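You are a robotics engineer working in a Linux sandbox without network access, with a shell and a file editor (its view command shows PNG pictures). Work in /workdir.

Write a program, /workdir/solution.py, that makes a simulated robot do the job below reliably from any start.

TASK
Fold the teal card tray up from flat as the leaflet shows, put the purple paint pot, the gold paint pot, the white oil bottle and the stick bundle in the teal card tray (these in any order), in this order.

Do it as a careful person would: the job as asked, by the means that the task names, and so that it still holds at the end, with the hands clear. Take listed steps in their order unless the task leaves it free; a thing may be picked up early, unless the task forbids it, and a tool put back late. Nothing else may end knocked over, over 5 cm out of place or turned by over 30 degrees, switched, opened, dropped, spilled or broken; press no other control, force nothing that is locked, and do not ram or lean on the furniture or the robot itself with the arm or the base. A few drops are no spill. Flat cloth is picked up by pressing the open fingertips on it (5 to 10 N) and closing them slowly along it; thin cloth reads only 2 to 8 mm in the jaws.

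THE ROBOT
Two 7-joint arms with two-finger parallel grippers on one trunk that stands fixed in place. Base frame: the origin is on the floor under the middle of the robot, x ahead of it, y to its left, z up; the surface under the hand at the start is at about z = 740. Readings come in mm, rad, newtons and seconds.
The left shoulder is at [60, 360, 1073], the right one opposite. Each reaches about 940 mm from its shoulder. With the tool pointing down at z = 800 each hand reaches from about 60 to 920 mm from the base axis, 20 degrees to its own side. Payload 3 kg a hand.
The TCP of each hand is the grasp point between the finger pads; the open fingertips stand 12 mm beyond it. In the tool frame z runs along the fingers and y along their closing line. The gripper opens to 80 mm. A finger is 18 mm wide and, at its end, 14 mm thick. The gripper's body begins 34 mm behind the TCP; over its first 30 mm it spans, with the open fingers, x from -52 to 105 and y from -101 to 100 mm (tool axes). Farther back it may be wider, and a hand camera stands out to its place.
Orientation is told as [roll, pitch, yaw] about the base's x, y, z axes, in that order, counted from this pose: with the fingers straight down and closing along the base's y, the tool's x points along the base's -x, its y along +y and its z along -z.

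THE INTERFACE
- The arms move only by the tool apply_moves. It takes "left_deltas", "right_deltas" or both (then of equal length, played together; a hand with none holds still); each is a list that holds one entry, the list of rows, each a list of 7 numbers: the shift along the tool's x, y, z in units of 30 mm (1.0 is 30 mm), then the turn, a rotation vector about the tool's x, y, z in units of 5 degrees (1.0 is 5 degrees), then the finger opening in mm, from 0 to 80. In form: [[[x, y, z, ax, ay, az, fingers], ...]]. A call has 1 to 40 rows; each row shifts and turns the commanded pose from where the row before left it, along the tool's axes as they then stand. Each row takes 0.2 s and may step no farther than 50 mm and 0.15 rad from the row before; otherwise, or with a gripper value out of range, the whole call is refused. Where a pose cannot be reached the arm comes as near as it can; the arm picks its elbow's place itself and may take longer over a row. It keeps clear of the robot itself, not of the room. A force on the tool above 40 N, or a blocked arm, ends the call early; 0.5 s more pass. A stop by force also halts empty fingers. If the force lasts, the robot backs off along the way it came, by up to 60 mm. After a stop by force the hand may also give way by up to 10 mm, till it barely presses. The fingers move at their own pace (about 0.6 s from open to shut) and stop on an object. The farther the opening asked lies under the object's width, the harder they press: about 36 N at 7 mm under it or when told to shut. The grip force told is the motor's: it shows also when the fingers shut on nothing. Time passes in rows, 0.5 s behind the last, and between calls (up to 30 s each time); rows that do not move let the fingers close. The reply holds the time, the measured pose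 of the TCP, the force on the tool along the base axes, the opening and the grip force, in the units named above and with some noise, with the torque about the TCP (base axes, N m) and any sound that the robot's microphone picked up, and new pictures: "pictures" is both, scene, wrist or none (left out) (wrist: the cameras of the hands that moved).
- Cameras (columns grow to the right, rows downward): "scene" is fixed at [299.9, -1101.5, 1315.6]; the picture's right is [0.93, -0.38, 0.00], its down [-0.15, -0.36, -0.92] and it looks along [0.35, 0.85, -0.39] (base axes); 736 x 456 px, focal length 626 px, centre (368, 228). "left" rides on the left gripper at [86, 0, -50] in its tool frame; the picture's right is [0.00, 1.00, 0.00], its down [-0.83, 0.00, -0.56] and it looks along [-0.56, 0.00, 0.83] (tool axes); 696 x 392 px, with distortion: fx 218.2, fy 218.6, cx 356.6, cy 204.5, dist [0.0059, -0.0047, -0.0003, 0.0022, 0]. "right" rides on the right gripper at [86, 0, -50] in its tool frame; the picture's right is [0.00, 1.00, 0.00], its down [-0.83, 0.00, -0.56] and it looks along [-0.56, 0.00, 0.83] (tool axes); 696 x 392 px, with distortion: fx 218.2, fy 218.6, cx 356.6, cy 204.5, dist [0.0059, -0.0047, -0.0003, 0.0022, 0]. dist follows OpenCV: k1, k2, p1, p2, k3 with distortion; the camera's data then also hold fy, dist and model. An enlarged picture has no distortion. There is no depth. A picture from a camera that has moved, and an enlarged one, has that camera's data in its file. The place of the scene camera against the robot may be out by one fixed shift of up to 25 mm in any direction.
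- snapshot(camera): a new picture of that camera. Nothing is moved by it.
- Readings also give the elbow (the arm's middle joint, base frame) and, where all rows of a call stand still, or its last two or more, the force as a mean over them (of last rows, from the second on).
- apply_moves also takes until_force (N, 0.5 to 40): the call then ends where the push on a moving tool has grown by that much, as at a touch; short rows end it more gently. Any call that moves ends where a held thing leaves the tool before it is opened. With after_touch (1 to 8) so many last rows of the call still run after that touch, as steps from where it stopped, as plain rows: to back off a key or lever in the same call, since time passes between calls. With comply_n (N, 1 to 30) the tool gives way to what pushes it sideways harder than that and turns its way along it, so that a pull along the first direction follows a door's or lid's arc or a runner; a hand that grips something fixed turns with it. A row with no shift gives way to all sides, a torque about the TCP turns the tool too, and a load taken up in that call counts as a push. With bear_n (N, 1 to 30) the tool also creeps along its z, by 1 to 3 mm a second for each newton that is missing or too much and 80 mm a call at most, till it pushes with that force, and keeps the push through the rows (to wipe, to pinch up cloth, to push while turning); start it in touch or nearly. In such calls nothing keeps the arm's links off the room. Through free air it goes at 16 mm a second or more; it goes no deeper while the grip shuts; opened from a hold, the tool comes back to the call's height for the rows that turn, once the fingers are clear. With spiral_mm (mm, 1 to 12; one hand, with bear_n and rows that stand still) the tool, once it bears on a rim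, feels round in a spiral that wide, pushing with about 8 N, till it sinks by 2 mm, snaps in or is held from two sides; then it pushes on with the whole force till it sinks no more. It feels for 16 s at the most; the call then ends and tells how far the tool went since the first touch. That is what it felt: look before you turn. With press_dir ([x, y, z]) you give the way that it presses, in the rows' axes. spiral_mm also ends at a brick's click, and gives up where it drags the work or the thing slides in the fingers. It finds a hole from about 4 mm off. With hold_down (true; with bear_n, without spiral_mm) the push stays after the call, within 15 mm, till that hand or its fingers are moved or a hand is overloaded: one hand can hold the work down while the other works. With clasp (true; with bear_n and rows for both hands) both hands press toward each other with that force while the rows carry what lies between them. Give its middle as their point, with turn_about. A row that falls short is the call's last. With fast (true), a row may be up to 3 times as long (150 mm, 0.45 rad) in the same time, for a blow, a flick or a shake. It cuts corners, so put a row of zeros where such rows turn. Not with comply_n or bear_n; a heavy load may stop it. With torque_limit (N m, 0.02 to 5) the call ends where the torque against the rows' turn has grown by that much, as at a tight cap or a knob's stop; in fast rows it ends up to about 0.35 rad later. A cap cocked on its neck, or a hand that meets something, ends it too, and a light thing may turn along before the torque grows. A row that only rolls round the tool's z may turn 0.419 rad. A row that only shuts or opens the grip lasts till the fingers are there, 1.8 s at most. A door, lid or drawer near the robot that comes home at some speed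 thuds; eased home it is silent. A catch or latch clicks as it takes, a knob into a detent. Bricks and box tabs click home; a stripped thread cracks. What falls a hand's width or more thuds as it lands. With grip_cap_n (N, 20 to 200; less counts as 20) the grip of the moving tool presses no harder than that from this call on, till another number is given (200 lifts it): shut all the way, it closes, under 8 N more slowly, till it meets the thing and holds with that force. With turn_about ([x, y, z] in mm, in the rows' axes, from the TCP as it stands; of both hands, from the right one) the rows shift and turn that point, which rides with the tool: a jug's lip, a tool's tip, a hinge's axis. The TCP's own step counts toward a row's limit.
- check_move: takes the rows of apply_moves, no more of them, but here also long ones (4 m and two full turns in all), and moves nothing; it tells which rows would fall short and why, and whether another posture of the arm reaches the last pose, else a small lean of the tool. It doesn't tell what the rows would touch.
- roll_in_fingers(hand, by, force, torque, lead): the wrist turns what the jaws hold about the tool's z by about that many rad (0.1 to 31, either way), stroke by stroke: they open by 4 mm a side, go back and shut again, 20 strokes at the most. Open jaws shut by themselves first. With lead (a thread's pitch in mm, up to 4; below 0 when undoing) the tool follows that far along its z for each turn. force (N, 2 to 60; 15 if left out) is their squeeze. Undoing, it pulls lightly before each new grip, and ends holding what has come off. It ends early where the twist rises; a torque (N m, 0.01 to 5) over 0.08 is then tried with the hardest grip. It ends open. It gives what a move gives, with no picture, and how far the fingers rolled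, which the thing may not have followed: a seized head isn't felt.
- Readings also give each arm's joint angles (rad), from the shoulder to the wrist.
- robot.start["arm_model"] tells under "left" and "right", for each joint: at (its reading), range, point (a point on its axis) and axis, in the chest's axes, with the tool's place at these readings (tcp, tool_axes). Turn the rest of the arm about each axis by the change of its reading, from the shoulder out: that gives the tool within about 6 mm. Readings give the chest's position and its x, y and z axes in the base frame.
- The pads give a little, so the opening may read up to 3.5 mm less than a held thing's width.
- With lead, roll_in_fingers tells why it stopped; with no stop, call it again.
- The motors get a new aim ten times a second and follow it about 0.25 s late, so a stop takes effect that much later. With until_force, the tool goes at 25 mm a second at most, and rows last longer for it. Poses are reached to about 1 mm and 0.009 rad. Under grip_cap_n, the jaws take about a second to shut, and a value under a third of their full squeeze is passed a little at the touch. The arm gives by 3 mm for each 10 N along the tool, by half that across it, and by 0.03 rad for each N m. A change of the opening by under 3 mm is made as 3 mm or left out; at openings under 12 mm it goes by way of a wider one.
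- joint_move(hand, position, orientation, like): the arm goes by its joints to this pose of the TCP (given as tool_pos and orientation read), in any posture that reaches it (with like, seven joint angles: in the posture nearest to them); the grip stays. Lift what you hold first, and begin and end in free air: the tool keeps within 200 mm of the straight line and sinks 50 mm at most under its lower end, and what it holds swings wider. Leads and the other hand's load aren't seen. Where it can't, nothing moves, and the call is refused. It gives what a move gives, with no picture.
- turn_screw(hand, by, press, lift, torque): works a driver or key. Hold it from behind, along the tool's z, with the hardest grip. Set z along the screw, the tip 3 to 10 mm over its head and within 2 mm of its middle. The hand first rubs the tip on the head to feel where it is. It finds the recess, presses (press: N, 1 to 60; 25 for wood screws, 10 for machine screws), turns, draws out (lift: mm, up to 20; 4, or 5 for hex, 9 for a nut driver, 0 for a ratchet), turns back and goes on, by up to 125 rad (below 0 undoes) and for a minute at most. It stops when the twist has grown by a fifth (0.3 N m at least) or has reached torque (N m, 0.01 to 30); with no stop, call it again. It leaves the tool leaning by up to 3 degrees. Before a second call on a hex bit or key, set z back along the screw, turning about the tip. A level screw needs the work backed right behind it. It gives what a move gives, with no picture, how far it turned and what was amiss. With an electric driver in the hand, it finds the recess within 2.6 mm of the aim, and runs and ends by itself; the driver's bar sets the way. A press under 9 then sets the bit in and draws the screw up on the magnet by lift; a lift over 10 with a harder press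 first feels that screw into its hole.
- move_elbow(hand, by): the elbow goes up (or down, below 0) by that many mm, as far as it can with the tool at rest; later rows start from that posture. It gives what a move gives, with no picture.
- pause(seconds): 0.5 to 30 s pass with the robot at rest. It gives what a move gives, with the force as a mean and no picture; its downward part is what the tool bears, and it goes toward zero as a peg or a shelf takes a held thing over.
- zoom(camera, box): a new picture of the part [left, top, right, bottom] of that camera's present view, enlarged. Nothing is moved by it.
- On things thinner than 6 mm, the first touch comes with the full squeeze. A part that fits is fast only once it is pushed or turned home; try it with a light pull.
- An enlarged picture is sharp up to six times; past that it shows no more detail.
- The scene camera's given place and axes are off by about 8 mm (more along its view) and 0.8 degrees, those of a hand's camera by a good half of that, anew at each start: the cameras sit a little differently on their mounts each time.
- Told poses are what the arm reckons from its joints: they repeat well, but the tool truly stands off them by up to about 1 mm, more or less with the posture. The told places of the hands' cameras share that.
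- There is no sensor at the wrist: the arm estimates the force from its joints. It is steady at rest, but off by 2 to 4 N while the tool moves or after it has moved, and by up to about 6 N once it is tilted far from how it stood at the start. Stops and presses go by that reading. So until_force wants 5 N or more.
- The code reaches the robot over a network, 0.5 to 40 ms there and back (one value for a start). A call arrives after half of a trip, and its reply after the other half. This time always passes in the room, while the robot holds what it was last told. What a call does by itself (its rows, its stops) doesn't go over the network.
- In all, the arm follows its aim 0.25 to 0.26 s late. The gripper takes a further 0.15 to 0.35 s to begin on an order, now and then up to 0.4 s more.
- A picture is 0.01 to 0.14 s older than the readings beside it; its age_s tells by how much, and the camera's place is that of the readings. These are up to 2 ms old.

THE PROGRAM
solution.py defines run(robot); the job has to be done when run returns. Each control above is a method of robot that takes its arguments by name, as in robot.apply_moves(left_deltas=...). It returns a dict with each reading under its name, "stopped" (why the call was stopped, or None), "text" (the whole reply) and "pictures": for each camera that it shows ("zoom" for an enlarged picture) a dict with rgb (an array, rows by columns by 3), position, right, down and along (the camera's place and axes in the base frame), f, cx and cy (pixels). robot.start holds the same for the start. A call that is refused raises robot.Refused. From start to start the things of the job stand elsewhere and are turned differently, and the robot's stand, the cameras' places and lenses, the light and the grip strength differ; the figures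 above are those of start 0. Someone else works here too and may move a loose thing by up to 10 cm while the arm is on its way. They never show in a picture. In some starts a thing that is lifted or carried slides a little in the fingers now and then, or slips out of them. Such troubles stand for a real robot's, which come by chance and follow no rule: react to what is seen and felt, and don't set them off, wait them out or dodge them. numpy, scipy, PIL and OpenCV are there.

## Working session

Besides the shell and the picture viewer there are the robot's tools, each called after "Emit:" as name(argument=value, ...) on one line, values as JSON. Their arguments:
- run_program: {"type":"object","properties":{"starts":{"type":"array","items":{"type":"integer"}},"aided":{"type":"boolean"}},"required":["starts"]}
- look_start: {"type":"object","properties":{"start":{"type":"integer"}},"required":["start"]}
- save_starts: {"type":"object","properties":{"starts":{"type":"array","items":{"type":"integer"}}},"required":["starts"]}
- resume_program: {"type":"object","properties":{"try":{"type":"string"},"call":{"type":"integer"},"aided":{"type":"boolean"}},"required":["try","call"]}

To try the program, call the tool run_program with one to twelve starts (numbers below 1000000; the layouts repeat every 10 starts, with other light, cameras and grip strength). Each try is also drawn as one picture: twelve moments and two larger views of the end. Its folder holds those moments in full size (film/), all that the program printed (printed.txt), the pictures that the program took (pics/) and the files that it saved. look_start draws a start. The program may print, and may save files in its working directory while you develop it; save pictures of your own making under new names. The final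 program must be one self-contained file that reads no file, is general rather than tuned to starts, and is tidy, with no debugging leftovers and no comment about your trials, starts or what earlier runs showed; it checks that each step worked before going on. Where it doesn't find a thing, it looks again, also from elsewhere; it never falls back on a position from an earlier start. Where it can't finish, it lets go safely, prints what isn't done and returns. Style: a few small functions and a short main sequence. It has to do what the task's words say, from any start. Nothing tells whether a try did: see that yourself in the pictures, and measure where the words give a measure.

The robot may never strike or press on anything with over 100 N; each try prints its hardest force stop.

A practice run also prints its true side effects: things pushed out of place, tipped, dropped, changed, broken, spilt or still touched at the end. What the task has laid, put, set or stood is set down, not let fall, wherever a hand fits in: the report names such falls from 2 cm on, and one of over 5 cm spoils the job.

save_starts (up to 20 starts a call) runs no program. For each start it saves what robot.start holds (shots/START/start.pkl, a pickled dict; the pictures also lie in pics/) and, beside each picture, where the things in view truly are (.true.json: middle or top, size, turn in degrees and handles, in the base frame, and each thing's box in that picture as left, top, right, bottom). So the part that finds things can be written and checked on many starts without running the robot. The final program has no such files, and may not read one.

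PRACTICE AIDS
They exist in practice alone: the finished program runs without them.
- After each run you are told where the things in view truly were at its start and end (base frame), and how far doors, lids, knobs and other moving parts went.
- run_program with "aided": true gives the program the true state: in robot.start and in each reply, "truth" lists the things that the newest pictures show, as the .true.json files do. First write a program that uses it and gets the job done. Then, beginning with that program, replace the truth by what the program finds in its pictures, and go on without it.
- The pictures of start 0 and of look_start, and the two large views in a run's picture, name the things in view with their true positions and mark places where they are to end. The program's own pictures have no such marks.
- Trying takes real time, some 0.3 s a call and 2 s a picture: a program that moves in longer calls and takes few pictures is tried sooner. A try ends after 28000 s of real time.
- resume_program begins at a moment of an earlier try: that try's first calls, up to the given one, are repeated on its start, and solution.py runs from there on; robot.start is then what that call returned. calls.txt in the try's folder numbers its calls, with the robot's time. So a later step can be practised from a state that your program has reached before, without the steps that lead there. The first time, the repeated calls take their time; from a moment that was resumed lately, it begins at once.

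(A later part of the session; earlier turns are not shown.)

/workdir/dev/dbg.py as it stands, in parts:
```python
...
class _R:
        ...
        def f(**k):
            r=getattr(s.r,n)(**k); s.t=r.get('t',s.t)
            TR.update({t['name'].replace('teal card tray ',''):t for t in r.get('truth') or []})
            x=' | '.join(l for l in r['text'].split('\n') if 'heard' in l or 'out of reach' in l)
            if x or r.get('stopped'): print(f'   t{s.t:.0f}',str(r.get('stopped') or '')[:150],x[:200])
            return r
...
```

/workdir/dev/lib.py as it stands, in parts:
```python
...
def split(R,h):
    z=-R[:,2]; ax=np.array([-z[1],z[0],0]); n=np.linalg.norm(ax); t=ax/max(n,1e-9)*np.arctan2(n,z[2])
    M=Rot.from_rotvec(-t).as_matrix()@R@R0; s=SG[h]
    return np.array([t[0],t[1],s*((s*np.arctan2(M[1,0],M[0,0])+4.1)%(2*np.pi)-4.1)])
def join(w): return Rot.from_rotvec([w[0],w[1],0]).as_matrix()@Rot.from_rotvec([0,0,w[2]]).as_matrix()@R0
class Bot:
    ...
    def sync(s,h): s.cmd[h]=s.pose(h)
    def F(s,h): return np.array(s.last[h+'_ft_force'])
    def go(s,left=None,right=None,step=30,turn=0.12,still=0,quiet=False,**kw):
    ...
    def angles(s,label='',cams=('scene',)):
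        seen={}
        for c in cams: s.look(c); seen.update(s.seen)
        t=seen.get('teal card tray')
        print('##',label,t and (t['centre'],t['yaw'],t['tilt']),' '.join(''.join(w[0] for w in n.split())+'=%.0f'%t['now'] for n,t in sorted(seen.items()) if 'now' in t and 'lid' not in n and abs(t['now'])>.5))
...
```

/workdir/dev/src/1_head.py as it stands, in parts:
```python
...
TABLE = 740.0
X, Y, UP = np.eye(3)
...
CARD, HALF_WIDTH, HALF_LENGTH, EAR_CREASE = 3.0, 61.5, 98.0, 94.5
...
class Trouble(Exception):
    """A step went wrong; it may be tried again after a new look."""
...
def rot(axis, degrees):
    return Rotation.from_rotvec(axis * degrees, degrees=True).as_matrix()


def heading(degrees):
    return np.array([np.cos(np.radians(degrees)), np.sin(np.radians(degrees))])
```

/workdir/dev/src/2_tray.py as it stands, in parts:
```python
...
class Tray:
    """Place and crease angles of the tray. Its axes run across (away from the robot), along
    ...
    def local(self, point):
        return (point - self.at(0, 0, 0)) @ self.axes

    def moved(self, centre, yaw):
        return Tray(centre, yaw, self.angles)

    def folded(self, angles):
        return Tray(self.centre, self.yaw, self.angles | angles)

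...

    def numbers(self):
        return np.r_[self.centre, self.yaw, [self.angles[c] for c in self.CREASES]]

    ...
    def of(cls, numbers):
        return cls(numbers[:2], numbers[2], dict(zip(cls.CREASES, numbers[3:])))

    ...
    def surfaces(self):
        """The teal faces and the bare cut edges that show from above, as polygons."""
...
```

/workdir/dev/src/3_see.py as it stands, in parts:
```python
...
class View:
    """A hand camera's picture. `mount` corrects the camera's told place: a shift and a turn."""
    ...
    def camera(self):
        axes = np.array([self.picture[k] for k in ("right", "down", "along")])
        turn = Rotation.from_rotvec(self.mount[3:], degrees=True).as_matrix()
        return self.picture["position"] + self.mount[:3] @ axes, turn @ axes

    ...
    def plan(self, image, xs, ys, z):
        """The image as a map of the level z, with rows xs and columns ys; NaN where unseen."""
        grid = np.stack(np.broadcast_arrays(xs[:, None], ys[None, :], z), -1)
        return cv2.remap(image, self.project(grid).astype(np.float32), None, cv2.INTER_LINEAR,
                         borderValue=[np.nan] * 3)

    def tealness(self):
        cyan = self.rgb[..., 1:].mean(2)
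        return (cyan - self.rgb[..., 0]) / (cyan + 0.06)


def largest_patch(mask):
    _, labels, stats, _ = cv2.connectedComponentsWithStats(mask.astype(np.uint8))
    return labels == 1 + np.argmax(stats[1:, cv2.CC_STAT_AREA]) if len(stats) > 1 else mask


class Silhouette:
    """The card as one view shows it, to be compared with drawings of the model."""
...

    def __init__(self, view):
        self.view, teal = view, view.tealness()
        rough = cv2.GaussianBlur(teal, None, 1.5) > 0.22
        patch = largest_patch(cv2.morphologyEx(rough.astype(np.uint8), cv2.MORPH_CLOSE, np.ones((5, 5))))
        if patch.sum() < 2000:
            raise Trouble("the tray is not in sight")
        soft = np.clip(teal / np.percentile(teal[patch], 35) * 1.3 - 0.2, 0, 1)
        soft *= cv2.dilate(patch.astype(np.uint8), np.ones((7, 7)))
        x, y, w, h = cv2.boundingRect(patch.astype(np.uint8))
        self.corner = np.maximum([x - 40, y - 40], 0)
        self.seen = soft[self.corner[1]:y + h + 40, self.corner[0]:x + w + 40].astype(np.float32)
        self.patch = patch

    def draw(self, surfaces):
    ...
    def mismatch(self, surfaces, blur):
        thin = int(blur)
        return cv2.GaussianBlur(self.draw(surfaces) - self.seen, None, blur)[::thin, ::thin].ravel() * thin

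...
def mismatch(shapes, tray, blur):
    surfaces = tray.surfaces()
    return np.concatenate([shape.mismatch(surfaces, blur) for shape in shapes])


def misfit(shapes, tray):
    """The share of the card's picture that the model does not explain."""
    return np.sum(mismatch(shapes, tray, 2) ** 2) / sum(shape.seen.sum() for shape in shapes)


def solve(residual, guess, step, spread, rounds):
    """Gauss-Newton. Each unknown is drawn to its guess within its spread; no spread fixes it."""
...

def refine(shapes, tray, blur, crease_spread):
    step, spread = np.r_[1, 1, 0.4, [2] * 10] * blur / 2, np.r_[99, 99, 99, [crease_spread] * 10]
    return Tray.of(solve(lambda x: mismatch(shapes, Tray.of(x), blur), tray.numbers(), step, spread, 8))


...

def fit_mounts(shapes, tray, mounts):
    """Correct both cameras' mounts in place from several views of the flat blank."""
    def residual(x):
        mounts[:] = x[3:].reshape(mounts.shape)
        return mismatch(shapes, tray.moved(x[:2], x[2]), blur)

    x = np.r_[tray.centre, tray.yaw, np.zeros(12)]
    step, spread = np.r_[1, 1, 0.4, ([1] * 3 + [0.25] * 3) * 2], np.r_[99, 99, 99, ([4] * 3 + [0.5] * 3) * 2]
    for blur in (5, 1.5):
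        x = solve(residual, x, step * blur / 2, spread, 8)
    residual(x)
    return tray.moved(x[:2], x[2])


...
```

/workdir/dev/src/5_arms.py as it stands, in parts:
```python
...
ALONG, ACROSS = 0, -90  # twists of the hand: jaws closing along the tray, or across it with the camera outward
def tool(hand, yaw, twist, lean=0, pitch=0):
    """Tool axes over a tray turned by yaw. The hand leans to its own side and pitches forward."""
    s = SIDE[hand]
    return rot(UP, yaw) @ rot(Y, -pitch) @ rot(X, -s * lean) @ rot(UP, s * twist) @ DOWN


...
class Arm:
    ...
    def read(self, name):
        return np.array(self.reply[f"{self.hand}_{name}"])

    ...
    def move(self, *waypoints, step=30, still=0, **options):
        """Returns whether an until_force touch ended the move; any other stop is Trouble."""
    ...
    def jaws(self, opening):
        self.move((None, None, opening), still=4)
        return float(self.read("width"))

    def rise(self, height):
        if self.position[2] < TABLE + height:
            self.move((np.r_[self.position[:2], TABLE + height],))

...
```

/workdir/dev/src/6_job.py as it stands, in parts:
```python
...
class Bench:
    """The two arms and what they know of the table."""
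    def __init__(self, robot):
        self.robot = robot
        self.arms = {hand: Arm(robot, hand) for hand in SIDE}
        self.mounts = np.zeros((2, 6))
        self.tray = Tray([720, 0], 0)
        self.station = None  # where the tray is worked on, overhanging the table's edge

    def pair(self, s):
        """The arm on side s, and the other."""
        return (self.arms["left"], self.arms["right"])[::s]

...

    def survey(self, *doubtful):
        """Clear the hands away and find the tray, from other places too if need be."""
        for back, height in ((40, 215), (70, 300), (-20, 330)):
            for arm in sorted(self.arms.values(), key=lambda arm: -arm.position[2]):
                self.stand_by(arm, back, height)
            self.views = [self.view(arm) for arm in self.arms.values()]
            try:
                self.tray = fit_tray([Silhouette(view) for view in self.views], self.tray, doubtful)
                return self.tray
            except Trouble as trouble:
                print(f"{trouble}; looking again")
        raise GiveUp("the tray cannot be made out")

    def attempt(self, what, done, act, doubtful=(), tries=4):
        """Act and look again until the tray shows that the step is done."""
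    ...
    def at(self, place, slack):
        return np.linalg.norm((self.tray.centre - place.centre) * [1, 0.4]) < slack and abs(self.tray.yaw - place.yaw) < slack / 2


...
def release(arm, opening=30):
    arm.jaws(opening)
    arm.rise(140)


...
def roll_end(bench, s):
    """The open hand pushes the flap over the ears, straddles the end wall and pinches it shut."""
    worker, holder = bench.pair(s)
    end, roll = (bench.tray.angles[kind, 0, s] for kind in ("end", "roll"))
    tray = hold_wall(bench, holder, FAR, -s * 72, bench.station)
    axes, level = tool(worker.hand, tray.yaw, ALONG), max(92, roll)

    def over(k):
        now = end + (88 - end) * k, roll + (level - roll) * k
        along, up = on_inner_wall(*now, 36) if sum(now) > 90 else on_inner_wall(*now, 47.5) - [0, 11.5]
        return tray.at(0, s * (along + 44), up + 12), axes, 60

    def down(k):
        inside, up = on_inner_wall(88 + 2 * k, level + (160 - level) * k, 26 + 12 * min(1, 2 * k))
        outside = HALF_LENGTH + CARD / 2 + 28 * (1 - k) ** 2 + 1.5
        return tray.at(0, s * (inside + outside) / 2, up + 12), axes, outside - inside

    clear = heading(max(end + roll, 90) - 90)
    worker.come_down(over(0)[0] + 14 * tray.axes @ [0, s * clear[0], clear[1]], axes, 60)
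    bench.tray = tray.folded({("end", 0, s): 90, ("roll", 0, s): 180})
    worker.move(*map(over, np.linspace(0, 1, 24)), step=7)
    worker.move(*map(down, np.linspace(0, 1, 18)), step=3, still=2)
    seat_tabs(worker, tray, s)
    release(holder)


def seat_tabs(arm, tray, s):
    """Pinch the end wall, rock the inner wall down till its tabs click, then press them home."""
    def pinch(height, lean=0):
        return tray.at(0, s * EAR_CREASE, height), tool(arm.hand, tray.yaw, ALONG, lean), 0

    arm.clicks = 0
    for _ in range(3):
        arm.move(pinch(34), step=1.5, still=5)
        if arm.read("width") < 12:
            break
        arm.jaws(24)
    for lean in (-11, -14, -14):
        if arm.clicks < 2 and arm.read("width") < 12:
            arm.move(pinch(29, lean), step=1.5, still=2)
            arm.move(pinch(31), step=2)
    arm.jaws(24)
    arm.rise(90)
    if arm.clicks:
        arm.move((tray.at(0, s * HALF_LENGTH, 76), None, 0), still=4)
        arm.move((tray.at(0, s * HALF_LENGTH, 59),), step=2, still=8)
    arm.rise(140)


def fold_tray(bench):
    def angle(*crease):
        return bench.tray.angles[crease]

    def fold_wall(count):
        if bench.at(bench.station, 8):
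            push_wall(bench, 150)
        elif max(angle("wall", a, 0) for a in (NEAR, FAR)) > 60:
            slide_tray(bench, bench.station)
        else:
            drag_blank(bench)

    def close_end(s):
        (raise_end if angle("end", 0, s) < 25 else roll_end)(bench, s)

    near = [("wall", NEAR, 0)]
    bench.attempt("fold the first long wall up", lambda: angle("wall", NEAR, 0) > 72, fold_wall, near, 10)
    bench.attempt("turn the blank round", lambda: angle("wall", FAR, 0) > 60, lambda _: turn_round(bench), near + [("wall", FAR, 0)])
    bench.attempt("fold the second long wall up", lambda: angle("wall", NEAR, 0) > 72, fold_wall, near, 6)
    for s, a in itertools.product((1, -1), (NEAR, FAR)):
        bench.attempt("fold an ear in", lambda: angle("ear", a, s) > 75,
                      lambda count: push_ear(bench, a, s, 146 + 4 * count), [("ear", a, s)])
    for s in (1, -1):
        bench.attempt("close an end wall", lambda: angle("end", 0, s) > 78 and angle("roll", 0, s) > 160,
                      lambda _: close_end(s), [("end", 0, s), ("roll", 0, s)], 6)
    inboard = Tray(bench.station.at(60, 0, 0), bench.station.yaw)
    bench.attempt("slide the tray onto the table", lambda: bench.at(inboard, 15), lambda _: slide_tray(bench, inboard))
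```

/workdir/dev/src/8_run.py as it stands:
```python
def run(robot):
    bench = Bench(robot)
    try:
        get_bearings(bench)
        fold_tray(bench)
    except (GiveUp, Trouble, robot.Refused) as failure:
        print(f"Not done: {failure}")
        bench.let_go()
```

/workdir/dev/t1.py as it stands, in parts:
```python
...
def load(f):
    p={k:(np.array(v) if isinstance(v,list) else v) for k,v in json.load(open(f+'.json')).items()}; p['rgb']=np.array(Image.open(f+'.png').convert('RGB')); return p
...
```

```bash
cd /workdir; dev/pr 026; ls runs/026_start7; ls start0 start0/*; ls shots | head -40; nproc; cat dev/t1.py dev/t5.py
```

```text
t4 [714.2 -62.5  -3.9] 3 6 12 4 5 0 0 5 11 -8 fit 0.009 err [-3.8 -1.5 -0.9]  true 0 0 0 0 0 0 0 0 0 0
cal [ 5.5 -3.9  7.4  0.4  0.1 -0.4 -1.7  2.   3.1  0.  -0.4  0.7] station [584.4 -22.5  -0. ] err [-1.2  0.2 -0.2]  true 0 0 0 0 0 0 0 0 0 0
t55 [606.9 -26.5  -0.1] 1 2 1 0 -1 -1 0 -1 -0 1 fit 0.003 err [ 0.9  0.5 -0.1]  true 0 0 0 0 0 0 0 0 0 0
t74 [580.6 -22.3  -0.3] 0 2 0 -0 -1 -1 1 1 -1 -2 fit 0.002 err [-1.4 -0.3 -0.3]  true 0 0 0 0 0 0 0 0 0 0
t117 [587.  -23.1   0.6] 81 -2 -1 -0 -0 1 -2 -3 4 4 fit 0.005 err [ 2.  -0.1 -0.4]  true 82 -99 -1 -1 0 1 0 0 0 0
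t150 [583.6 -22.1   0.1] -1 82 3 2 -2 -2 0 0 -1 -0 fit 0.002 err [-1.4 -0.1  0.1]  true 1 82 1 1 -1 -1 0 0 0 0
t195 [590.9 -23.1   0.8] 81 85 -1 -1 -0 -0 -3 -3 5 5 fit 0.005 err [ 1.9 -0.1 -0.2]  true 82 -99 -1 -1 -1 -1 0 0 0 0
t241 [586.8 -21.9   0.5] 81 85 -2 94 0 -0 -4 -4 8 7 fit 0.005 err [1.8 0.1 0.5]  true 83 82 -1 93 -1 -1 0 0 0 0
t287 [586.7 -23.8   0.7] 81 85 -2 93 1 93 -5 -4 9 8 fit 0.006 err [ 1.7  0.2 -0.3]  true 82 83 -1 93 -1 91 0 0 0 0
t332 [585.8 -21.   -0. ] 82 84 93 94 0 92 -4 -4 9 8 fit 0.006 err [ 1.8  0.  -0. ]  true 83 82 92 93 -1 91 0 0 0 0
t378 [586.  -22.2   0.1] 82 85 93 94 96 93 -4 -4 8 9 fit 0.007 err [1.  0.8 0.1]  true 83 83 91 93 94 91 0 0 0 0
t422 [586.9 -23.3   0.2] 82 85 93 93 96 92 -4 39 9 12 fit 0.007 err [ 1.9 -0.3  0.2]  true 83 83 91 93 94 91 1 44 0 0
   t454  heard: click, click
t474 [587.1 -23.1   0.1] 87 92 93 93 97 92 -4 94 8 91 fit 0.006 err [ 2.1 -0.1  0.1]  true 88 90 91 90 94 90 1 90 0 179
t530 [587.4 -22.2  -0.1] 87 93 93 93 97 92 -4 92 9 180 fit 0.006 err [ 1.4 -0.2 -0.1]  true 88 90 91 90 94 90 1 90 0 179
t575 [585.8 -22.3  -0.5] 90 92 93 93 96 92 45 92 8 180 fit 0.007 err [ 1.8  0.7 -0.5]  true 90 90 91 90 94 90 47 90 0 179
   t606  heard: click, click
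t627 [586.6 -22.4  -0.1] 90 93 93 93 96 92 94 92 99 180 fit 0.005 err [ 2.6  0.6 -0.1]  true 90 90 90 90 90 90 90 90 179 179
t682 [586.7 -22.3  -0.2] 89 93 93 93 96 92 92 92 180 179 fit 0.006 err [ 2.7  0.7 -0.2]  true 90 90 90 90 90 90 90 90 179 179
t706 [647.8 -22.6   0.2] 90 93 93 93 96 92 93 93 180 179 fit 0.005 err [1.8 0.4 0.2]  true 90 90 90 90 90 90 90 90 179 179
calls.txt
film
film.png
pics
printed.txt
solution.py
start0:
pics

start0/pics:
000_left.json
000_left.png
000_right.json
000_right.png
000_scene.json
000_scene.png
0
1
110
111
112
113
114
115
116
117
118
119
2
220
221
222
223
224
225
226
227
228
229
3
4
5
6
7
8
9
2
import json,numpy as np,cv2
from PIL import Image
def load(f):
    p={k:(np.array(v) if isinstance(v,list) else v) for k,v in json.load(open(f+'.json')).items()}; p['rgb']=np.array(Image.open(f+'.png').convert('RGB')); return p
def view(pic,c,deg,z,A,L,s):
    a,l=np.meshgrid(np.arange(A[1],A[0],-1/s),np.arange(L[1],L[0],-1/s),indexing='ij'); t=np.radians(deg)
    P=np.stack([c[0]+a*np.cos(t)-l*np.sin(t),c[1]+a*np.sin(t)+l*np.cos(t),a*0+z],-1)-pic['position']
    d=P@pic['along']; a=P@pic['right']/d; b=P@pic['down']/d
    if 'dist' in pic:
        k1,k2,p1,p2,k3=pic['dist']; r=a*a+b*b; k=1+k1*r+k2*r*r+k3*r**3
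        a,b=a*k+2*p1*a*b+p2*(r+2*a*a),b*k+p1*(r+2*b*b)+2*p2*a*b
    return cv2.remap(pic['rgb'],(a*pic['f']+pic['cx']).astype('f4'),(b*pic.get('fy',pic['f'])+pic['cy']).astype('f4'),cv2.INTER_CUBIC)
if __name__=='__main__':
    p=load('/workdir/runs/003_start0/pics/003_zoom')
    im=view(p,(717,-1),-25,743,(-125,125),(-230,-70),5)
    for a in range(-120,121,10):
        cv2.line(im,(0,(125-a)*5),(8 if a%50 else 800,(125-a)*5),(255,0,0),1); cv2.putText(im,str(a),(8,(125-a)*5+4),0,.4,(255,255,0))
    for l in range(-220,-70,10):
        cv2.line(im,((-70-l)*5,0),((-70-l)*5,8 if l%50 else 1250),(255,0,0),1); cv2.putText(im,str(l),((-70-l)*5-15,20),0,.4,(255,255,0))
    Image.fromarray(im).save('/workdir/pics/a.png')
import sys,time,pickle,json
exec(''.join(open(f'src/{n}.py').read() for n in('1_head','2_tray','3_see')))
np.set_printoptions(precision=1,suppress=True,linewidth=160)
for k in [0,1,2,6,110,113,222,223,224,225]:
    S=pickle.load(open(f'../shots/{k}/start.pkl','rb')); t={}
    for c in('scene','left','right'): t.update({x['name']:x for x in json.load(open(f'../shots/{k}/pics/000_{c}.true.json'))['things']})
    t0=time.time(); m=np.zeros((2,6)); V=[View(S['pictures'][h],m[i]) for i,h in enumerate(SIDE)]
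    try:
        sh=[Silhouette(V[0])]
        T=fit_tray(sh,Tray([720,0],0)); e=table_edge(V,T)
        print(k,T.numbers(),t['teal card tray']['centre'],t['teal card tray']['yaw']%180-90,'%.4f'%misfit(sh,T),e*[57,1],free_lane(V,T,e[1]),'%.1fs'%(time.time()-t0))
    except Trouble as e: print(k,e)
```

View /workdir/start0/pics/000_scene.png

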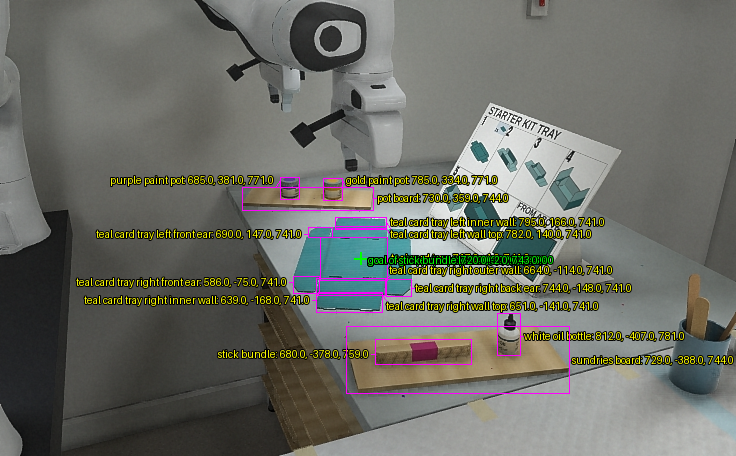

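```bash
cd /workdir; python3 - <<'E'
import json,numpy as np
for k in list(range(10))+[110,111,220]:
    t={}
    for c in('scene','left','right'): t.update({x['name']:x for x in json.load(open(f'shots/{k}/pics/000_{c}.true.json'))['things']})
    g=lambda n:np.array(t[n]['centre']) if n in t else np.full(3,np.nan)
    b=t['stick bundle']; a=np.radians(b['yaw']); R=np.array([[np.cos(a),np.sin(a)],[-np.sin(a),np.cos(a)]])
    print(k,'P',g('purple paint pot')[:2],'G',g('gold paint pot')[:2],'bundle',g('stick bundle')[:2],b['yaw'],'bottle rel',(R@(g('white oil bottle')-g('stick bundle'))[:2]).round(),'boards',g('pot board')[:2],t['pot board']['yaw'],g('sundries board')[:2],t['sundries board']['yaw'], 'tray',g('teal card tray')[:2],t['teal card tray']['yaw'])
print({n:(x.get('size'),x.get('centre')) for n,x in t.items() if 'teal' not in n})
E
grep -n "" runs/026_start7/calls.txt | tail -5
```

```text
0 P [685. 381.] G [785. 334.] bundle [ 680. -378.] 168.0 bottle rel [-135.    1.] boards [730. 359.] -115.0 [ 729. -388.] 78.0 tray [717.  -1.] -115.0
275:275 699.9 s apply_moves
276:276 702.2 s apply_moves
277:277 705.7 s apply_moves
278:278 705.8 s snapshot
279:279 705.8 s snapshotTraceback (most recent call last):
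  File "<stdin>", line 7, in <module>
KeyError: 'pot board'
```

```bash
cd /workdir; python3 - <<'E'
import json,numpy as np
for k in list(range(10))+[110,111,220]:
    t={}
    for c in('scene','left','right'): t.update({x['name']:x for x in json.load(open(f'shots/{k}/pics/000_{c}.true.json'))['things']})
    g=lambda n:np.array(t[n]['centre']) if n in t else np.full(3,np.nan)
    b=t['stick bundle']; a=np.radians(b['yaw']); R=np.array([[np.cos(a),np.sin(a)],[-np.sin(a),np.cos(a)]])
    print(k,'P',g('purple paint pot')[:2],'G',g('gold paint pot')[:2],'bundle',g('stick bundle')[:2],b['yaw'],'bottle rel',(R@(g('white oil bottle')-g('stick bundle'))[:2]).round(),'boards',g('pot board')[:2],g('sundries board')[:2], 'tray',g('teal card tray')[:2],t['teal card tray']['yaw'])
for n,x in t.items():
    if 'teal' not in n: print(x)
E
```

```text
0 P [685. 381.] G [785. 334.] bundle [ 680. -378.] 168.0 bottle rel [-135.    1.] boards [730. 359.] [ 729. -388.] tray [717.  -1.] -115.0
1 P [783. 328.] G [673. 331.] bundle [ 805. -348.] 3.0 bottle rel [-135.   -1.] boards [nan nan] [ 755. -351.] tray [745. -54.] 94.0
2 P [812. 334.] G [704. 311.] bundle [ 781. -384.] 6.0 bottle rel [-135.    0.] boards [763. 324.] [ 732. -389.] tray [696. -51.] 51.0
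3 P [684. 316.] G [790. 285.] bundle [ 800. -353.] 8.0 bottle rel [-135.   -0.] boards [nan nan] [ 750. -360.] tray [766.   4.] -89.0
4 P [830. 375.] G [746. 303.] bundle [ 811. -390.] -1.0 bottle rel [-135.    1.] boards [792. 343.] [nan nan] tray [730. -63.] 87.0
5 P [819. 296.] G [713. 325.] bundle [ 836. -364.] 14.0 bottle rel [-135.   -1.] boards [771. 309.] [nan nan] tray [726.  32.] -106.0
6 P [703. 328.] G [811. 306.] bundle [ 817. -327.] -1.0 bottle rel [-135.    1.] boards [nan nan] [nan nan] tray [733.  10.] 76.0
7 P [702. 305.] G [811. 288.] bundle [ 819. -336.] 9.0 bottle rel [-135.   -1.] boards [752. 297.] [nan nan] tray [718. -61.] -93.0
8 P [834. 317.] G [724. 317.] bundle [ 801. -400.] 1.0 bottle rel [-135.    0.] boards [784. 317.] [ 751. -401.] tray [ 738. -124.] -90.0
9 P [710. 320.] G [782. 403.] bundle [ 806. -384.] -7.0 bottle rel [-135.    1.] boards [nan nan] [ 756. -378.] tray [736. -86.] 102.0
110 P [685. 381.] G [785. 334.] bundle [ 680. -378.] 168.0 bottle rel [-135.    1.] boards [730. 359.] [ 729. -388.] tray [717.  -1.] -115.0
111 P [783. 328.] G [673. 331.] bundle [ 805. -348.] 3.0 bottle rel [-135.   -1.] boards [733. 329.] [ 755. -351.] tray [745. -54.] 94.0
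220 P [685. 381.] G [785. 334.] bundle [ 680. -378.] 168.0 bottle rel [-135.    1.] boards [730. 359.] [nan nan] tray [717.  -1.] -115.0
{'name': 'purple paint pot', 'centre': [685.0, 381.0, 771.0], 'size': [46.0, 46.0, 44.0], 'yaw': -115.0, 'tilt': 0, 'foot_top_z': [749.0, 793.0], 'box': [673, 190, 731, 223]}
{'name': 'gold paint pot', 'centre': [785.0, 334.0, 771.0], 'size': [46.0, 46.0, 44.0], 'yaw': -115.0, 'tilt': 0, 'foot_top_z': [749.0, 793.0], 'box': [617, 230, 663, 260]}
{'name': 'white oil bottle', 'centre': [812.0, -407.0, 781.0], 'size': [32.0, 32.0, 64.0], 'yaw': 78.0, 'tilt': 0, 'foot_top_z': [749.0, 813.0], 'box': [277, 241, 296, 271]}
{'name': 'stick bundle', 'centre': [680.0, -378.0, 759.0], 'size': [150.0, 18.0, 21.0], 'yaw': 168.0, 'tilt': 0, 'foot_top_z': [749.0, 770.0], 'box': [284, 162, 299, 233]}
{'name': 'pot board', 'centre': [730.0, 359.0, 744.0], 'size': [120.0, 320.0, 9.0], 'yaw': -115.0, 'tilt': 0, 'foot_top_z': [740.0, 749.0], 'box': [565, 132, 738, 272]}
```

```bash
cd /workdir/dev; cat > t6.py <<'E'
import sys,time,glob
from t1 import load
from PIL import Image
exec(''.join(open(f'src/{n}.py').read() for n in('1_head','2_tray','3_see')))
np.set_printoptions(precision=1,suppress=True,linewidth=160)
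m=np.array([5.5,-3.9,7.4,0.4,0.1,-0.4,-1.7,2.,3.1,0.,-0.4,0.7]).reshape(2,6)
fs=sorted(glob.glob('../runs/026_start7/pics/*t.png')); print([f.split('/')[-1] for f in fs[-6:]])
V=[View(load(f[:-4]),m[int('right' in f)]) for f in fs[-2:]]
A={c:(180 if c[0]=='roll' else 90) for c in Tray.CREASES}
T=Tray([646,-23],0,A); ims=[]
for v in V:
    s=Silhouette(v); h,w=s.seen.shape; x,y=s.corner
    d=s.draw(T.surfaces())
    a=cv2.resize(v.picture['rgb'][y:y+h,x:x+w],None,fx=3,fy=3,interpolation=cv2.INTER_CUBIC)
    b=cv2.resize(np.uint8(255*np.dstack([d,s.seen,s.seen])),None,fx=3,fy=3,interpolation=cv2.INTER_CUBIC)
    ims.append(np.vstack([a[90:-90,90:-90],b[90:-90,90:-90]]))
H=min(i.shape[0] for i in ims)
Image.fromarray(np.hstack([i[:H] for i in ims])).save('../pics/a.png')
E
python3 t6.py
```

```text
['287_left.png', '288_right.png', '312_left.png', '313_right.png', '324_left.png', '325_right.png']
```

View /workdir/pics/a.png

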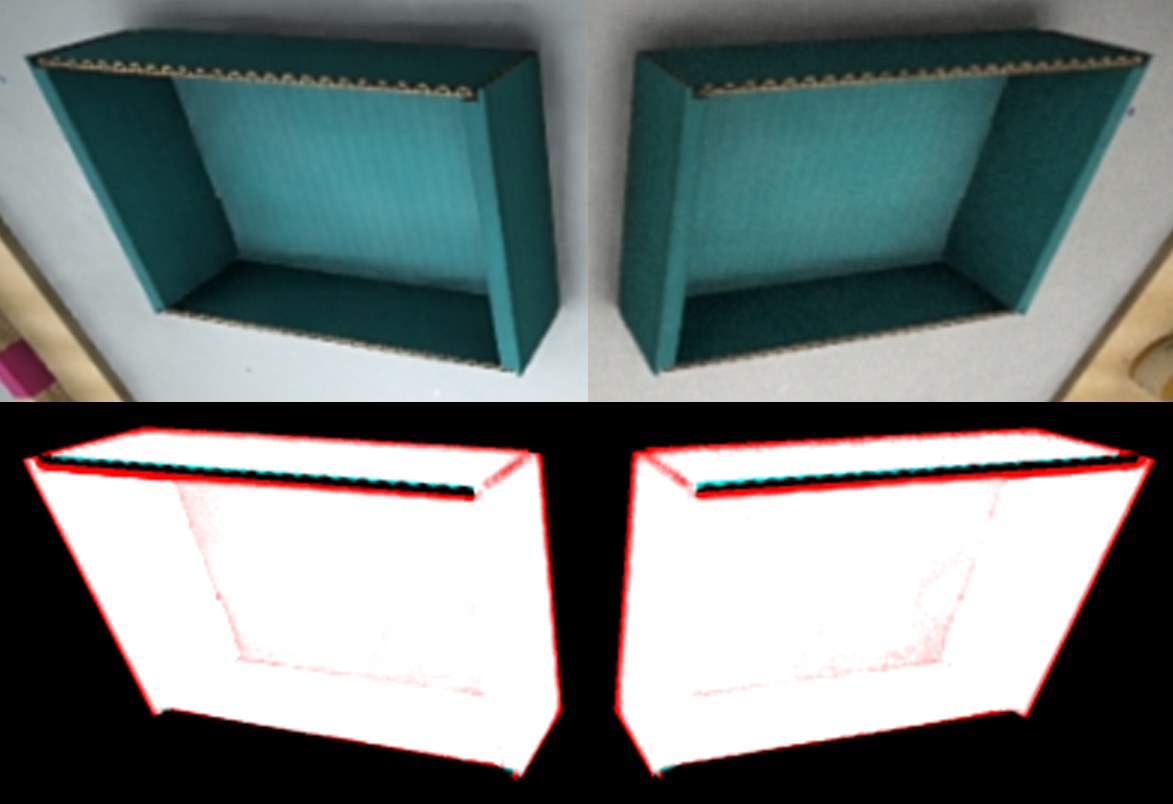

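```bash
cd /workdir/dev; cp -r src src_026; python3 - <<'E'
import re
p='src/3_see.py'; s=open(p).read()
s=s.replace('''    def tealness(self):
        cyan = self.rgb[..., 1:].mean(2)
        return (cyan - self.rgb[..., 0]) / (cyan + 0.06)
''','''    def tealness(self, window=1):
        """Measured against the darkest pixel of a window, it is linear across the card's edges."""
        cyan = self.rgb[..., 1:].mean(2)
        return (cyan - self.rgb[..., 0]) / (cv2.erode(cyan, np.ones((window, window))) + 0.06)
''')
s=s.replace('''    def __init__(self, view):
        self.view, teal = view, view.tealness()''','''    def __init__(self, view, closed=False):
        self.view, teal = view, view.tealness()''')
s=s.replace('''        soft = np.clip(teal / np.percentile(teal[patch], 35) * 1.3 - 0.2, 0, 1)
        soft *= cv2.dilate(patch.astype(np.uint8), np.ones((7, 7)))
''','''        soft = np.clip(view.tealness(5) / np.percentile(teal[patch], 35) * 1.4 - 0.2, 0, 1)
        soft *= cv2.dilate(patch.astype(np.uint8), np.ones((7, 7)))
        if closed:  # whatever stands in the tray or hangs over it leaves no hole
            hull = cv2.fillConvexPoly(np.zeros_like(soft), cv2.convexHull(cv2.findNonZero(patch.astype(np.uint8))), 1)
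            soft = np.maximum(soft, cv2.erode(hull, np.ones((5, 5))))
''')
a=s.index('def refine('); b=s.index('def fit_mounts')
s=s[:a]+'''def refine(shapes, tray, blur, loose=()):
    step, spread = np.r_[1, 1, 0.4, [2] * 10] * blur / 2, np.r_[99, 99, 99, [4 * (c in loose) for c in Tray.CREASES]]
    return Tray.of(solve(lambda x: mismatch(shapes, Tray.of(x), blur), tray.numbers(), step, spread, 8))


def variants(tray, crease):
    """The tray with this crease at every angle; an end flap also with every roll."""
    kind, _, s = crease
    if kind != "end":
        return [tray.folded({crease: angle}) for angle in range(0, 111, 6)]
    return [tray.folded({crease: end, ("roll", 0, s): roll}) for end in range(0, 91, 10) for roll in range(0, 181, 15)]


def fit_tray(shapes, expected, doubtful=()):
    """Fit the model to the silhouettes; a crease in doubt keeps its angle unless another is clearly better."""
    def best(trays, blur):
        return refine(shapes, min(trays, key=lambda tray: misfit(shapes, tray, blur)), blur)

    centre = np.mean([shape.centre() for shape in shapes], 0)
    tray = best([expected] + [expected.moved(centre, yaw) for yaw in range(-90, 90, 10)], 8)
    for creases in (doubtful, [c for c in Tray.CREASES if c[0] != "roll"]):
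        for blur in (4, 2):
            tray = refine(shapes, tray, blur)
            for crease in creases:
                other = best(variants(tray, crease), blur)
                tray = other if misfit(shapes, other, blur) < 0.75 * misfit(shapes, tray, blur) else tray
        walls, rolls = Tray.CREASES[:2], [("roll", 0, s) for kind, _, s in creases if kind == "end"]
        tray = refine(shapes, tray, 1.2, [*walls, *creases, *rolls])
        if misfit(shapes, tray) < 0.015:
            break
    if misfit(shapes, tray) > 0.04:
        raise Trouble("the card does not look like the tray")
    return tray


'''+s[b:]
s=s.replace('''def misfit(shapes, tray):
    """The share of the card's picture that the model does not explain."""
    return np.sum(mismatch(shapes, tray, 2) ** 2)''','''def misfit(shapes, tray, blur=2):
    """The share of the card's picture that the model does not explain."""
    return np.sum(mismatch(shapes, tray, blur) ** 2)''')
open(p,'w').write(s)

p='src/2_tray.py'; s=open(p).read()
s=s.replace('''    def numbers(self):''','''    def closed(self, s):
        return self.angles["end", 0, s] > 78 and self.angles["roll", 0, s] > 160

    def numbers(self):''')
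open(p,'w').write(s)

p='src/6_job.py'; s=open(p).read()
s=s.replace('''    def survey(self, *doubtful):''','''    def outline(self, view):
        return Silhouette(view, self.tray.closed(1) and self.tray.closed(-1) and self.loading)

    def survey(self, *doubtful):''').replace("[Silhouette(view) for view in self.views], self.tray, doubtful","[Silhouette(view, self.loading) for view in self.views], self.tray, doubtful")
s=s.replace('''    def outline(self, view):
        return Silhouette(view, self.tray.closed(1) and self.tray.closed(-1) and self.loading)

''','')
s=s.replace('''        self.station = None  # where the tray is worked on, overhanging the table's edge
''','''        self.station = None  # where the tray is worked on, overhanging the table's edge
        self.loading, self.views = False, []
''')
s=s.replace('''    bench.tray = tray.folded({("end", 0, s): 90, ("roll", 0, s): 180})
    worker.move(*map(over''','''    bench.tray = tray.folded({("end", 0, s): 60, ("roll", 0, s): 100})
    worker.move(*map(over''')
s=s.replace('''    seat_tabs(worker, tray, s)
    release(holder)''','''    if seat_tabs(worker, tray, s):
        bench.tray = tray.folded({("end", 0, s): 90, ("roll", 0, s): 180})
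    release(holder)''')
s=s.replace('''step=2, still=8)
    arm.rise(140)
''','''step=2, still=8)
    arm.rise(140)
    return arm.clicks > 0
''')
s=s.replace('''lambda: angle("end", 0, s) > 78 and angle("roll", 0, s) > 160,
                      lambda _: close_end(s), [("end", 0, s), ("roll", 0, s)], 6)''','''lambda: bench.tray.closed(s), lambda _: close_end(s), [("end", 0, s)], 6)''')
open(p,'w').write(s)
E
cat > src/4_items.py <<'E'
# ---------------------------------------------------------------- the things to put in

BOARD = 9.0


@dataclass(frozen=True)
class Item:
    name: str
    colour: Callable  # picks out the pixels of the item's coloured mark
    radius: float     # of a disc that the mark covers
    mark: float       # height of the mark over the item's foot
    size: tuple       # length, width, height
    grip: float       # height of the TCP over the item's foot
    place: tuple      # in the tray: across, along

    @property
    def long(self):
        return self.size[0] > self.size[1]


@dataclass
class Sighting:
    foot: np.ndarray
    yaw: float
    score: float


def purple(r, g, b):
    return (b > 1.45 * g) & (r > 1.1 * g) & (b > 1.1 * r) & (b > 0.2)


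def gold(r, g, b):
    return (b < 0.33 * r) & (g > 0.55 * r) & (r > 0.6)


def magenta(r, g, b):
    return (r > 1.7 * g) & (b > 1.2 * g) & (r > b) & (r > 0.25)


def black(r, g, b):
    return (np.maximum(g, b) < 0.3) & (r < 0.3) & (r > 0.65 * g)


ITEMS = [Item("stick bundle", magenta, 8, 20, (150, 18, 21), 22, (7, 0)),
         Item("purple paint pot", purple, 14, 44, (46, 46, 44), 39, (-31, -37)),
         Item("gold paint pot", gold, 14, 44, (46, 46, 44), 39, (-31, 37)),
         Item("white oil bottle", black, 7, 52, (32, 32, 64), 34, (38, 0))]


def spot(view, item, middle, reach):
    """The item as seen within reach of the middle, supposing it stands at that height; or None."""
    xs, ys = (np.arange(m - r, m + r) for m, r in zip(middle, np.broadcast_to(reach, 2)))
    mask = item.colour(*np.moveaxis(view.plan(view.rgb, xs, ys, middle[2] + item.mark), 2, 0))
    span = np.hypot(*np.mgrid[-24:25, -24:25])
    disc, ring = span <= item.radius, (span > item.radius + 3) & (span <= item.radius + 7)
    score = cv2.filter2D(mask.astype(np.float32), -1, disc / disc.sum() - 0.5 * ring / ring.sum())
    row, column = np.unravel_index(np.argmax(score), score.shape)
    if score[row, column] < 0.55:
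        return None
    near = np.hypot(xs[:, None] - xs[row], ys - ys[column]) < (45 if item.long else 19)
    rows, columns = np.nonzero(largest_patch(mask & near))
    points = np.column_stack([xs[rows], ys[columns]])
    (xx, xy), (_, yy) = np.cov(points.T)
    return Sighting(np.r_[points.mean(0), middle[2]], np.degrees(np.arctan2(2 * xy, xx - yy) / 2), score[row, column])


def triangulate(views, item, middle, reach):
    """The item's foot where two views' sight lines to its mark meet; None if they do not."""
    sightings = [spot(view, item, middle, reach) for view in views]
    if not all(sightings):
        return None
    eyes = [view.camera()[0] - item.mark * UP for view in views]
    lines = [(seen.foot - eye) / np.linalg.norm(seen.foot - eye) for eye, seen in zip(eyes, sightings)]
    off = [np.eye(3) - np.outer(line, line) for line in lines]
    foot = np.linalg.solve(sum(off), sum(m @ eye for m, eye in zip(off, eyes)))
    return foot if np.linalg.norm(off[0] @ (foot - eyes[0])) < 4 else None


E
cat > src/7_load.py <<'E'
# ---------------------------------------------------------------- loading

def search(bench, item):
    """Look over both sides of the table, from elsewhere if need be. Returns every item seen."""
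    edge = bench.station.centre[0] - 33
    for x, y, height in ((700, 300, 230), (660, 170, 330), (780, 380, 260)):
        seen = {}
        for arm in bench.arms.values():
            arm.rise(140)
            arm.move((np.array([x, arm.side * y, TABLE + height]), tool(arm.hand, 0, ALONG), 80), still=1)
            view = bench.view(arm)
            for other in ITEMS:
                sighting = spot(view, other, [edge + 200, arm.side * 240, TABLE + BOARD], [195, 290])
                if sighting and (other not in seen or sighting.score > seen[other].score):
                    seen[other] = sighting
        if item in seen:
            return seen
    raise Trouble("it is not in sight")


def choose_grasp(arm, item, seen):
    """The plainest grasp (shift along the item, yaw, pitch) within reach and clear of the other items."""
    foot, opening = seen[item].foot, item.size[1] + 24
    yaws = seen[item].yaw + arm.side * np.array([0, -180]) if item.long else arm.side * np.array([0, -30, 30, -60, -90])

    def room(grasp):
        shift, yaw, pitch = grasp
        tcp = foot + np.r_[shift * heading(yaw), item.grip]
        gaps = [800 + 3.5 * pitch * np.cos(np.radians(yaw)) - np.hypot(*(tcp[:2] - [60, arm.side * 360]))]
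        for other in set(seen) - {item}:
            x, y, z = (seen[other].foot + other.size[2] * UP - tcp) @ rot(UP, yaw)
            low, high, half = (-105, 52, 101) if z > 28 - 1.8 * pitch else (-9, 9, opening / 2 + 22)
            gaps.append(np.hypot(max(low - x, x - high, 0), max(abs(y) - half, 0)) - other.size[1] / 2)
        return min(*gaps, 8)

    shifts = (0, -25, 25, -45, 45) if item.long else (0,)
    return max(((shift, yaw, pitch) for pitch in (0, 6, 12) for shift in shifts for yaw in yaws), key=room)


def close_in(bench, arm, item, seen):
    """Hover over the item and measure it from there and from beside, till it stays put."""
    for _ in range(4):
        foot, (_, yaw, pitch) = seen[item].foot, choose_grasp(arm, item, seen)
        axes, views = tool(arm.hand, yaw, ALONG, 0, pitch), []
        hover = foot + 115 * UP - np.r_[20 * heading(yaw), 0]
        for aside in (80, 0):
            arm.move((hover + aside * arm.side * axes[:, 1] + aside / 3 * UP, axes, 80), still=1)
            views.append(bench.view(arm))
        measured = triangulate(views, item, foot, 130)
        level = TABLE + BOARD * (measured is None or measured[2] > TABLE + BOARD / 2)
        seen[item] = spot(views[-1], item, np.r_[foot[:2], level], 130)
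        print('   close', item.name, measured, seen[item])
        if not seen[item]:
            break
        if measured is not None and abs(measured[2] - level) < 9 and np.linalg.norm(seen[item].foot - foot) < 20:
            return
    raise Trouble("it cannot be measured")


def check_grip(arm, item):
    if abs(arm.read("width") - item.size[1]) > 6:
        raise Trouble(f"it is not in the fingers, which read {arm.read('width'):.0f} mm")


def put_in(bench, item):
    """Pick the item up, carry it over the wall and set it down on its place in the tray."""
    seen = search(bench, item)
    arm, watcher = bench.pair(1 if seen[item].foot[1] > 0 else -1)
    watcher.move((bench.tray.at(-40, watcher.side * 280, 210), tool(watcher.hand, 0, ALONG, 30)))
    close_in(bench, arm, item, seen)
    shift, yaw, pitch = choose_grasp(arm, item, seen)
    foot, hold = seen[item].foot, np.array([shift, 0, item.grip])
    tcp = foot + rot(UP, yaw) @ hold
    arm.move((np.r_[tcp[:2], arm.position[2]], tool(arm.hand, yaw, ALONG, 0, pitch), item.size[1] + 24), still=2)
    if arm.move((tcp,), step=5, still=1, until_force=10):
        raise Trouble("the hand met something on its way down")
    arm.jaws(0)
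    check_grip(arm, item)

    def carried(height):
        turn = bench.tray.yaw + arm.side * (ACROSS if item.long else ALONG)
        return bench.tray.at(*item.place, height) + rot(UP, turn) @ hold, tool(arm.hand, turn, ALONG, 0, pitch)

    arm.move((np.r_[tcp[:2], TABLE + 82 + item.grip],), step=12)
    arm.move(carried(82), step=20, still=1)
    now = fit_tray([Silhouette(bench.view(watcher), True)], bench.tray)
    print('   watch', now.numbers()[:5])
    if not bench.at(now, 7):
        bench.tray = now
        arm.move(carried(82), step=20, still=1)
    check_grip(arm, item)
    touched = arm.move(carried(20), step=5, until_force=7) or arm.move(carried(-8), step=1.5, still=1, until_force=7)
    print('   down', touched, arm.position[2] - TABLE - item.grip, arm.read('ft_force'), arm.read('width'))
    arm.jaws(item.size[1] + 7)
    arm.shift(75 * UP, step=8)


def in_tray(bench, item):
    """Whether both cameras show the item standing on the tray's floor."""
    foot = triangulate(bench.views, item, bench.tray.at(0, 0, CARD), 110)
    print('   in_tray', item.name, None if foot is None else bench.tray.local(foot))
    return foot is not None and np.all(abs(bench.tray.local(foot) - CARD * UP) < [50, 78, 9])


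def load_tray(bench):
    bench.loading = True
    for item in ITEMS:
        bench.attempt(f"put the {item.name} in the tray", lambda: in_tray(bench, item), lambda _: put_in(bench, item))
    for item in ITEMS:
        in_tray(bench, item)


E
sed -i 's/        fold_tray(bench)/        fold_tray(bench)\n        load_tray(bench)/' src/8_run.py
cat > dbg.py <<'E'
import pickle
np.set_printoptions(precision=1,suppress=True,linewidth=200)
_run=run; TR={}; LOG=[]
class _R:
    def __init__(s,r): s.r=r; s.start=r.start; s.Refused=r.Refused; s.t=0
    def __getattr__(s,n):
        def f(**k):
            r=getattr(s.r,n)(**k); s.t=r.get('t',s.t)
            TR.update({t['name'].replace('teal card tray ',''):t for t in r.get('truth') or []})
            x=' | '.join(l for l in r['text'].split('\n') if 'heard' in l or 'out of reach' in l)
            if x or r.get('stopped'): print(f'   t{s.t:.0f}',str(r.get('stopped') or '')[:150],x[:200])
            return r
        return f
def _true():
    t=TR.get('teal card tray')
    if not t: return None
    T=Tray(t['centre'],t['yaw']%180-90); A={}
    for n,u in TR.items():
        if 'now' not in u: continue
        a,l,_=T.local(np.array(u['centre'])); a,l=int(np.sign(a)),int(np.sign(l))
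        k=('ear',a,l) if 'ear' in n else ('end',0,l) if 'outer' in n else ('roll',0,l) if ('inner' in n or 'top' in n) else ('wall',a,0)
        A[k]=A.get(k,0)+u['now']
    return np.r_[T.numbers()[:3],[A.get(c,-99) for c in Tray.CREASES]]
def _truth(b):
    t=_true()
    return '' if t is None else 'err %s  true %s'%(b.tray.numbers()[:3]-t[:3],' '.join('%.0f'%v for v in t[3:]))
_survey=Bench.survey
def survey(b,*d):
    TR.clear(); e=b.tray.numbers(); T=_survey(b,*d)
    LOG.append(dict(pics=[v.picture for v in b.views],mounts=b.mounts.copy(),expected=e,doubtful=d,true=_true(),loading=b.loading,things=dict(TR)))
    print(f't{b.robot.t:.0f}',T.numbers()[:3],' '.join('%.0f'%v for v in T.numbers()[3:]),'fit %.3f'%misfit([Silhouette(v,b.loading) for v in b.views],T),_truth(b)); return T
Bench.survey=survey
_gb=get_bearings
def get_bearings(b):
    _gb(b); print('cal',b.mounts.ravel(),'station',b.station.numbers()[:3],_truth(b))
_ci=close_in
def close_in(b,arm,item,seen):
    try: _ci(b,arm,item,seen)
    finally:
        t=TR.get(item.name)
        if t: print('   true',t['centre'],t['yaw'],t['tilt'],t['foot_top_z'])
def run(robot):
    try: _run(_R(robot))
    finally: pickle.dump(LOG,open('log.pkl','wb')); print('\n'*1700)
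E
cat > resume_load.py <<'E'
def get_bearings(b):
    b.mounts[:]=np.array([5.5,-3.9,7.4,0.4,0.1,-0.4,-1.7,2.,3.1,0.,-0.4,0.7]).reshape(2,6); b.station=Tray([584.4,-22.5],0)
    b.tray=Tray([646,-23],0,{c:(180 if c[0]=='roll' else 90) for c in Tray.CREASES}); b.survey()
def fold_tray(b): pass
E
./mk2 dbg.py resume_load.py
```

```text
(no output)
```

Emit:
resume_program(try="runs/026_start7", call=279, aided=true)

```text
start 7: the program ran to its end; ended at 854 s after 103 calls; force stops 0; side effects: none; picture: runs/027_start7/film.png
truly, at the start (base frame, mm): teal card tray middle [718.0, -61.0, 741.0], turned -93.0 degrees; purple paint pot middle [702.0, 305.0, 771.0], turned -99.0 degrees; teal card tray inside top [722.0, -61.0, 743.0], turned -93.0 degrees; gold paint pot middle [811.0, 288.0, 771.0], turned -99.0 degrees; white oil bottle middle [686.0, -358.0, 781.0], turned -81.0 degrees; stick bundle middle [819.0, -336.0, 759.0], turned 9.0 degrees; teal card tray left inner wall middle [728.0, 123.0, 741.0], turned to 0.0 degrees (shut 90.0, open 0.0); teal card tray left front ear middle [638.0, 65.0, 741.0], turned to 0.0 degrees (shut 90.0, open 0.0); pot board middle [752.0, 297.0, 744.0], turned -99.0 degrees; teal card tray left wall top middle [726.0, 93.0, 741.0], turned to 0.0 degrees (shut 90.0, open 0.0); teal card tray left outer wall middle [724.0, 64.0, 741.0], turned to 0.0 degrees (shut 90.0, open 0.0); teal card tray right front ear middle [624.0, -178.0, 741.0], turned to 0.0 degrees (shut 90.0, open 0.0); teal card tray left back ear middle [811.0, 56.0, 741.0], turned to 0.0 degrees (shut 90.0, open 0.0); teal card tray right inner wall middle [707.0, -245.0, 741.0], turned to 0.0 degrees (shut 90.0, open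 0.0); teal card tray right wall top middle [709.0, -216.0, 741.0], turned to 0.0 degrees (shut 90.0, open 0.0); teal card tray front wall middle [629.0, -56.0, 741.0], turned to 0.0 degrees (shut 90.0, open 0.0)
truly, at the end (base frame, mm): teal card tray middle [646.0, -23.0, 741.0], turned 90.0 degrees; purple paint pot middle [615.0, -59.0, 765.0], turned -99.0 degrees; gold paint pot middle [617.0, 15.0, 765.0], turned -99.0 degrees; white oil bottle middle [686.0, -358.0, 781.0], turned -81.0 degrees; stick bundle middle [655.0, -28.0, 753.0], turned 90.0 degrees; teal card tray left wall top middle [647.0, -118.0, 795.0], turned to 86.2 degrees (shut 90.0, open 0.0); teal card tray right wall top middle [646.0, 73.0, 795.0], turned to 85.0 degrees (shut 90.0, open 0.0); teal card tray left outer wall middle [647.0, -121.0, 768.0], turned to 89.5 degrees (shut 90.0, open 0.0); teal card tray right outer wall middle [646.0, 76.0, 768.0], turned to 89.5 degrees (shut 90.0, open 0.0); teal card tray left inner wall middle [647.0, -114.0, 769.0], turned to 93.0 degrees (shut 90.0, open 0.0); teal card tray right inner wall middle [646.0, 69.0, 769.0], turned to 94.2 degrees (shut 90.0, open 0.0); teal card tray back wall middle [585.0, -23.0, 768.0], turned to 90.3 degrees (shut 90.0, open 0.0); teal card tray front wall middle [708.0, -22.0, 768.0], turned to 90.0 degrees (shut 90.0, open 0.0); pot board middle [752.0, 297.0, 744.0], turned -99.0 degrees; sundries board middle [770.0, -344.0, 744.0], turned -81.0 degrees
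truly, parts that move: teal card tray left inner wall turns from 90 (shut) to 0 (open) degrees: 0 at the start, 0 to 110.6 on the way, 93 at the end; teal card tray left front ear turns from 90 (shut) to 0 (open) degrees: 0 at the start, -9.4 to 158.7 on the way, 89.5 at the end; teal card tray left wall top turns from 90 (shut) to 0 (open) degrees: 0 at the start, 0 to 99.5 on the way, 86.2 at the end; teal card tray left outer wall turns from 90 (shut) to 0 (open) degrees: 0 at the start, 0 to 90.6 on the way, 89.5 at the end; teal card tray right front ear turns from 90 (shut) to 0 (open) degrees: 0 at the start, -9.4 to 154.1 on the way, 89.5 at the end; teal card tray left back ear turns from 90 (shut) to 0 (open) degrees: 0 at the start, -9.3 to 154.3 on the way, 89.5 at the end; teal card tray right inner wall turns from 90 (shut) to 0 (open) degrees: 0 at the start, 0 to 110.7 on the way, 94.2 at the end; teal card tray right wall top turns from 90 (shut) to 0 (open) degrees: 0 at the start, 0 to 98.7 on the way, 85 at the end
ore=np.float32(0.89376247))
   close white oil bottle [ 626.8 -448.1  534. ] Sighting(foot=array([ 470.1, -466.1,  740. ]), yaw=np.float64(5.701118274859228), score=np.float32(0.8868243))
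   close white oil bottle None Sighting(foot=array([ 452.2, -459.2,  749. ]), yaw=np.float64(4.149828181631141), score=np.float32(0.90042853))
   true [686.0, -358.0, 781.0] -81.0 0 [749.0, 813.0]
put the white oil bottle in the tray: it cannot be measured
t854 [647.4 -22.6   0.1] 90 92 90 90 90 90 90 90 180 180 fit 0.013 err [1.4 0.4 0.1]  true 90 90 90 90 90 90 90 90 179 179
   in_tray white oil bottle [-47.8   4.1  -0.6]
   in_tray stick bundle [ 6.  -5.9  5.4]
   in_tray purple paint pot [-32.6 -35.6   2.6]
   in_tray gold paint pot [-30.1  37.8   2.6]
   in_tray white oil bottle [-47.8   4.1  -0.6]
```

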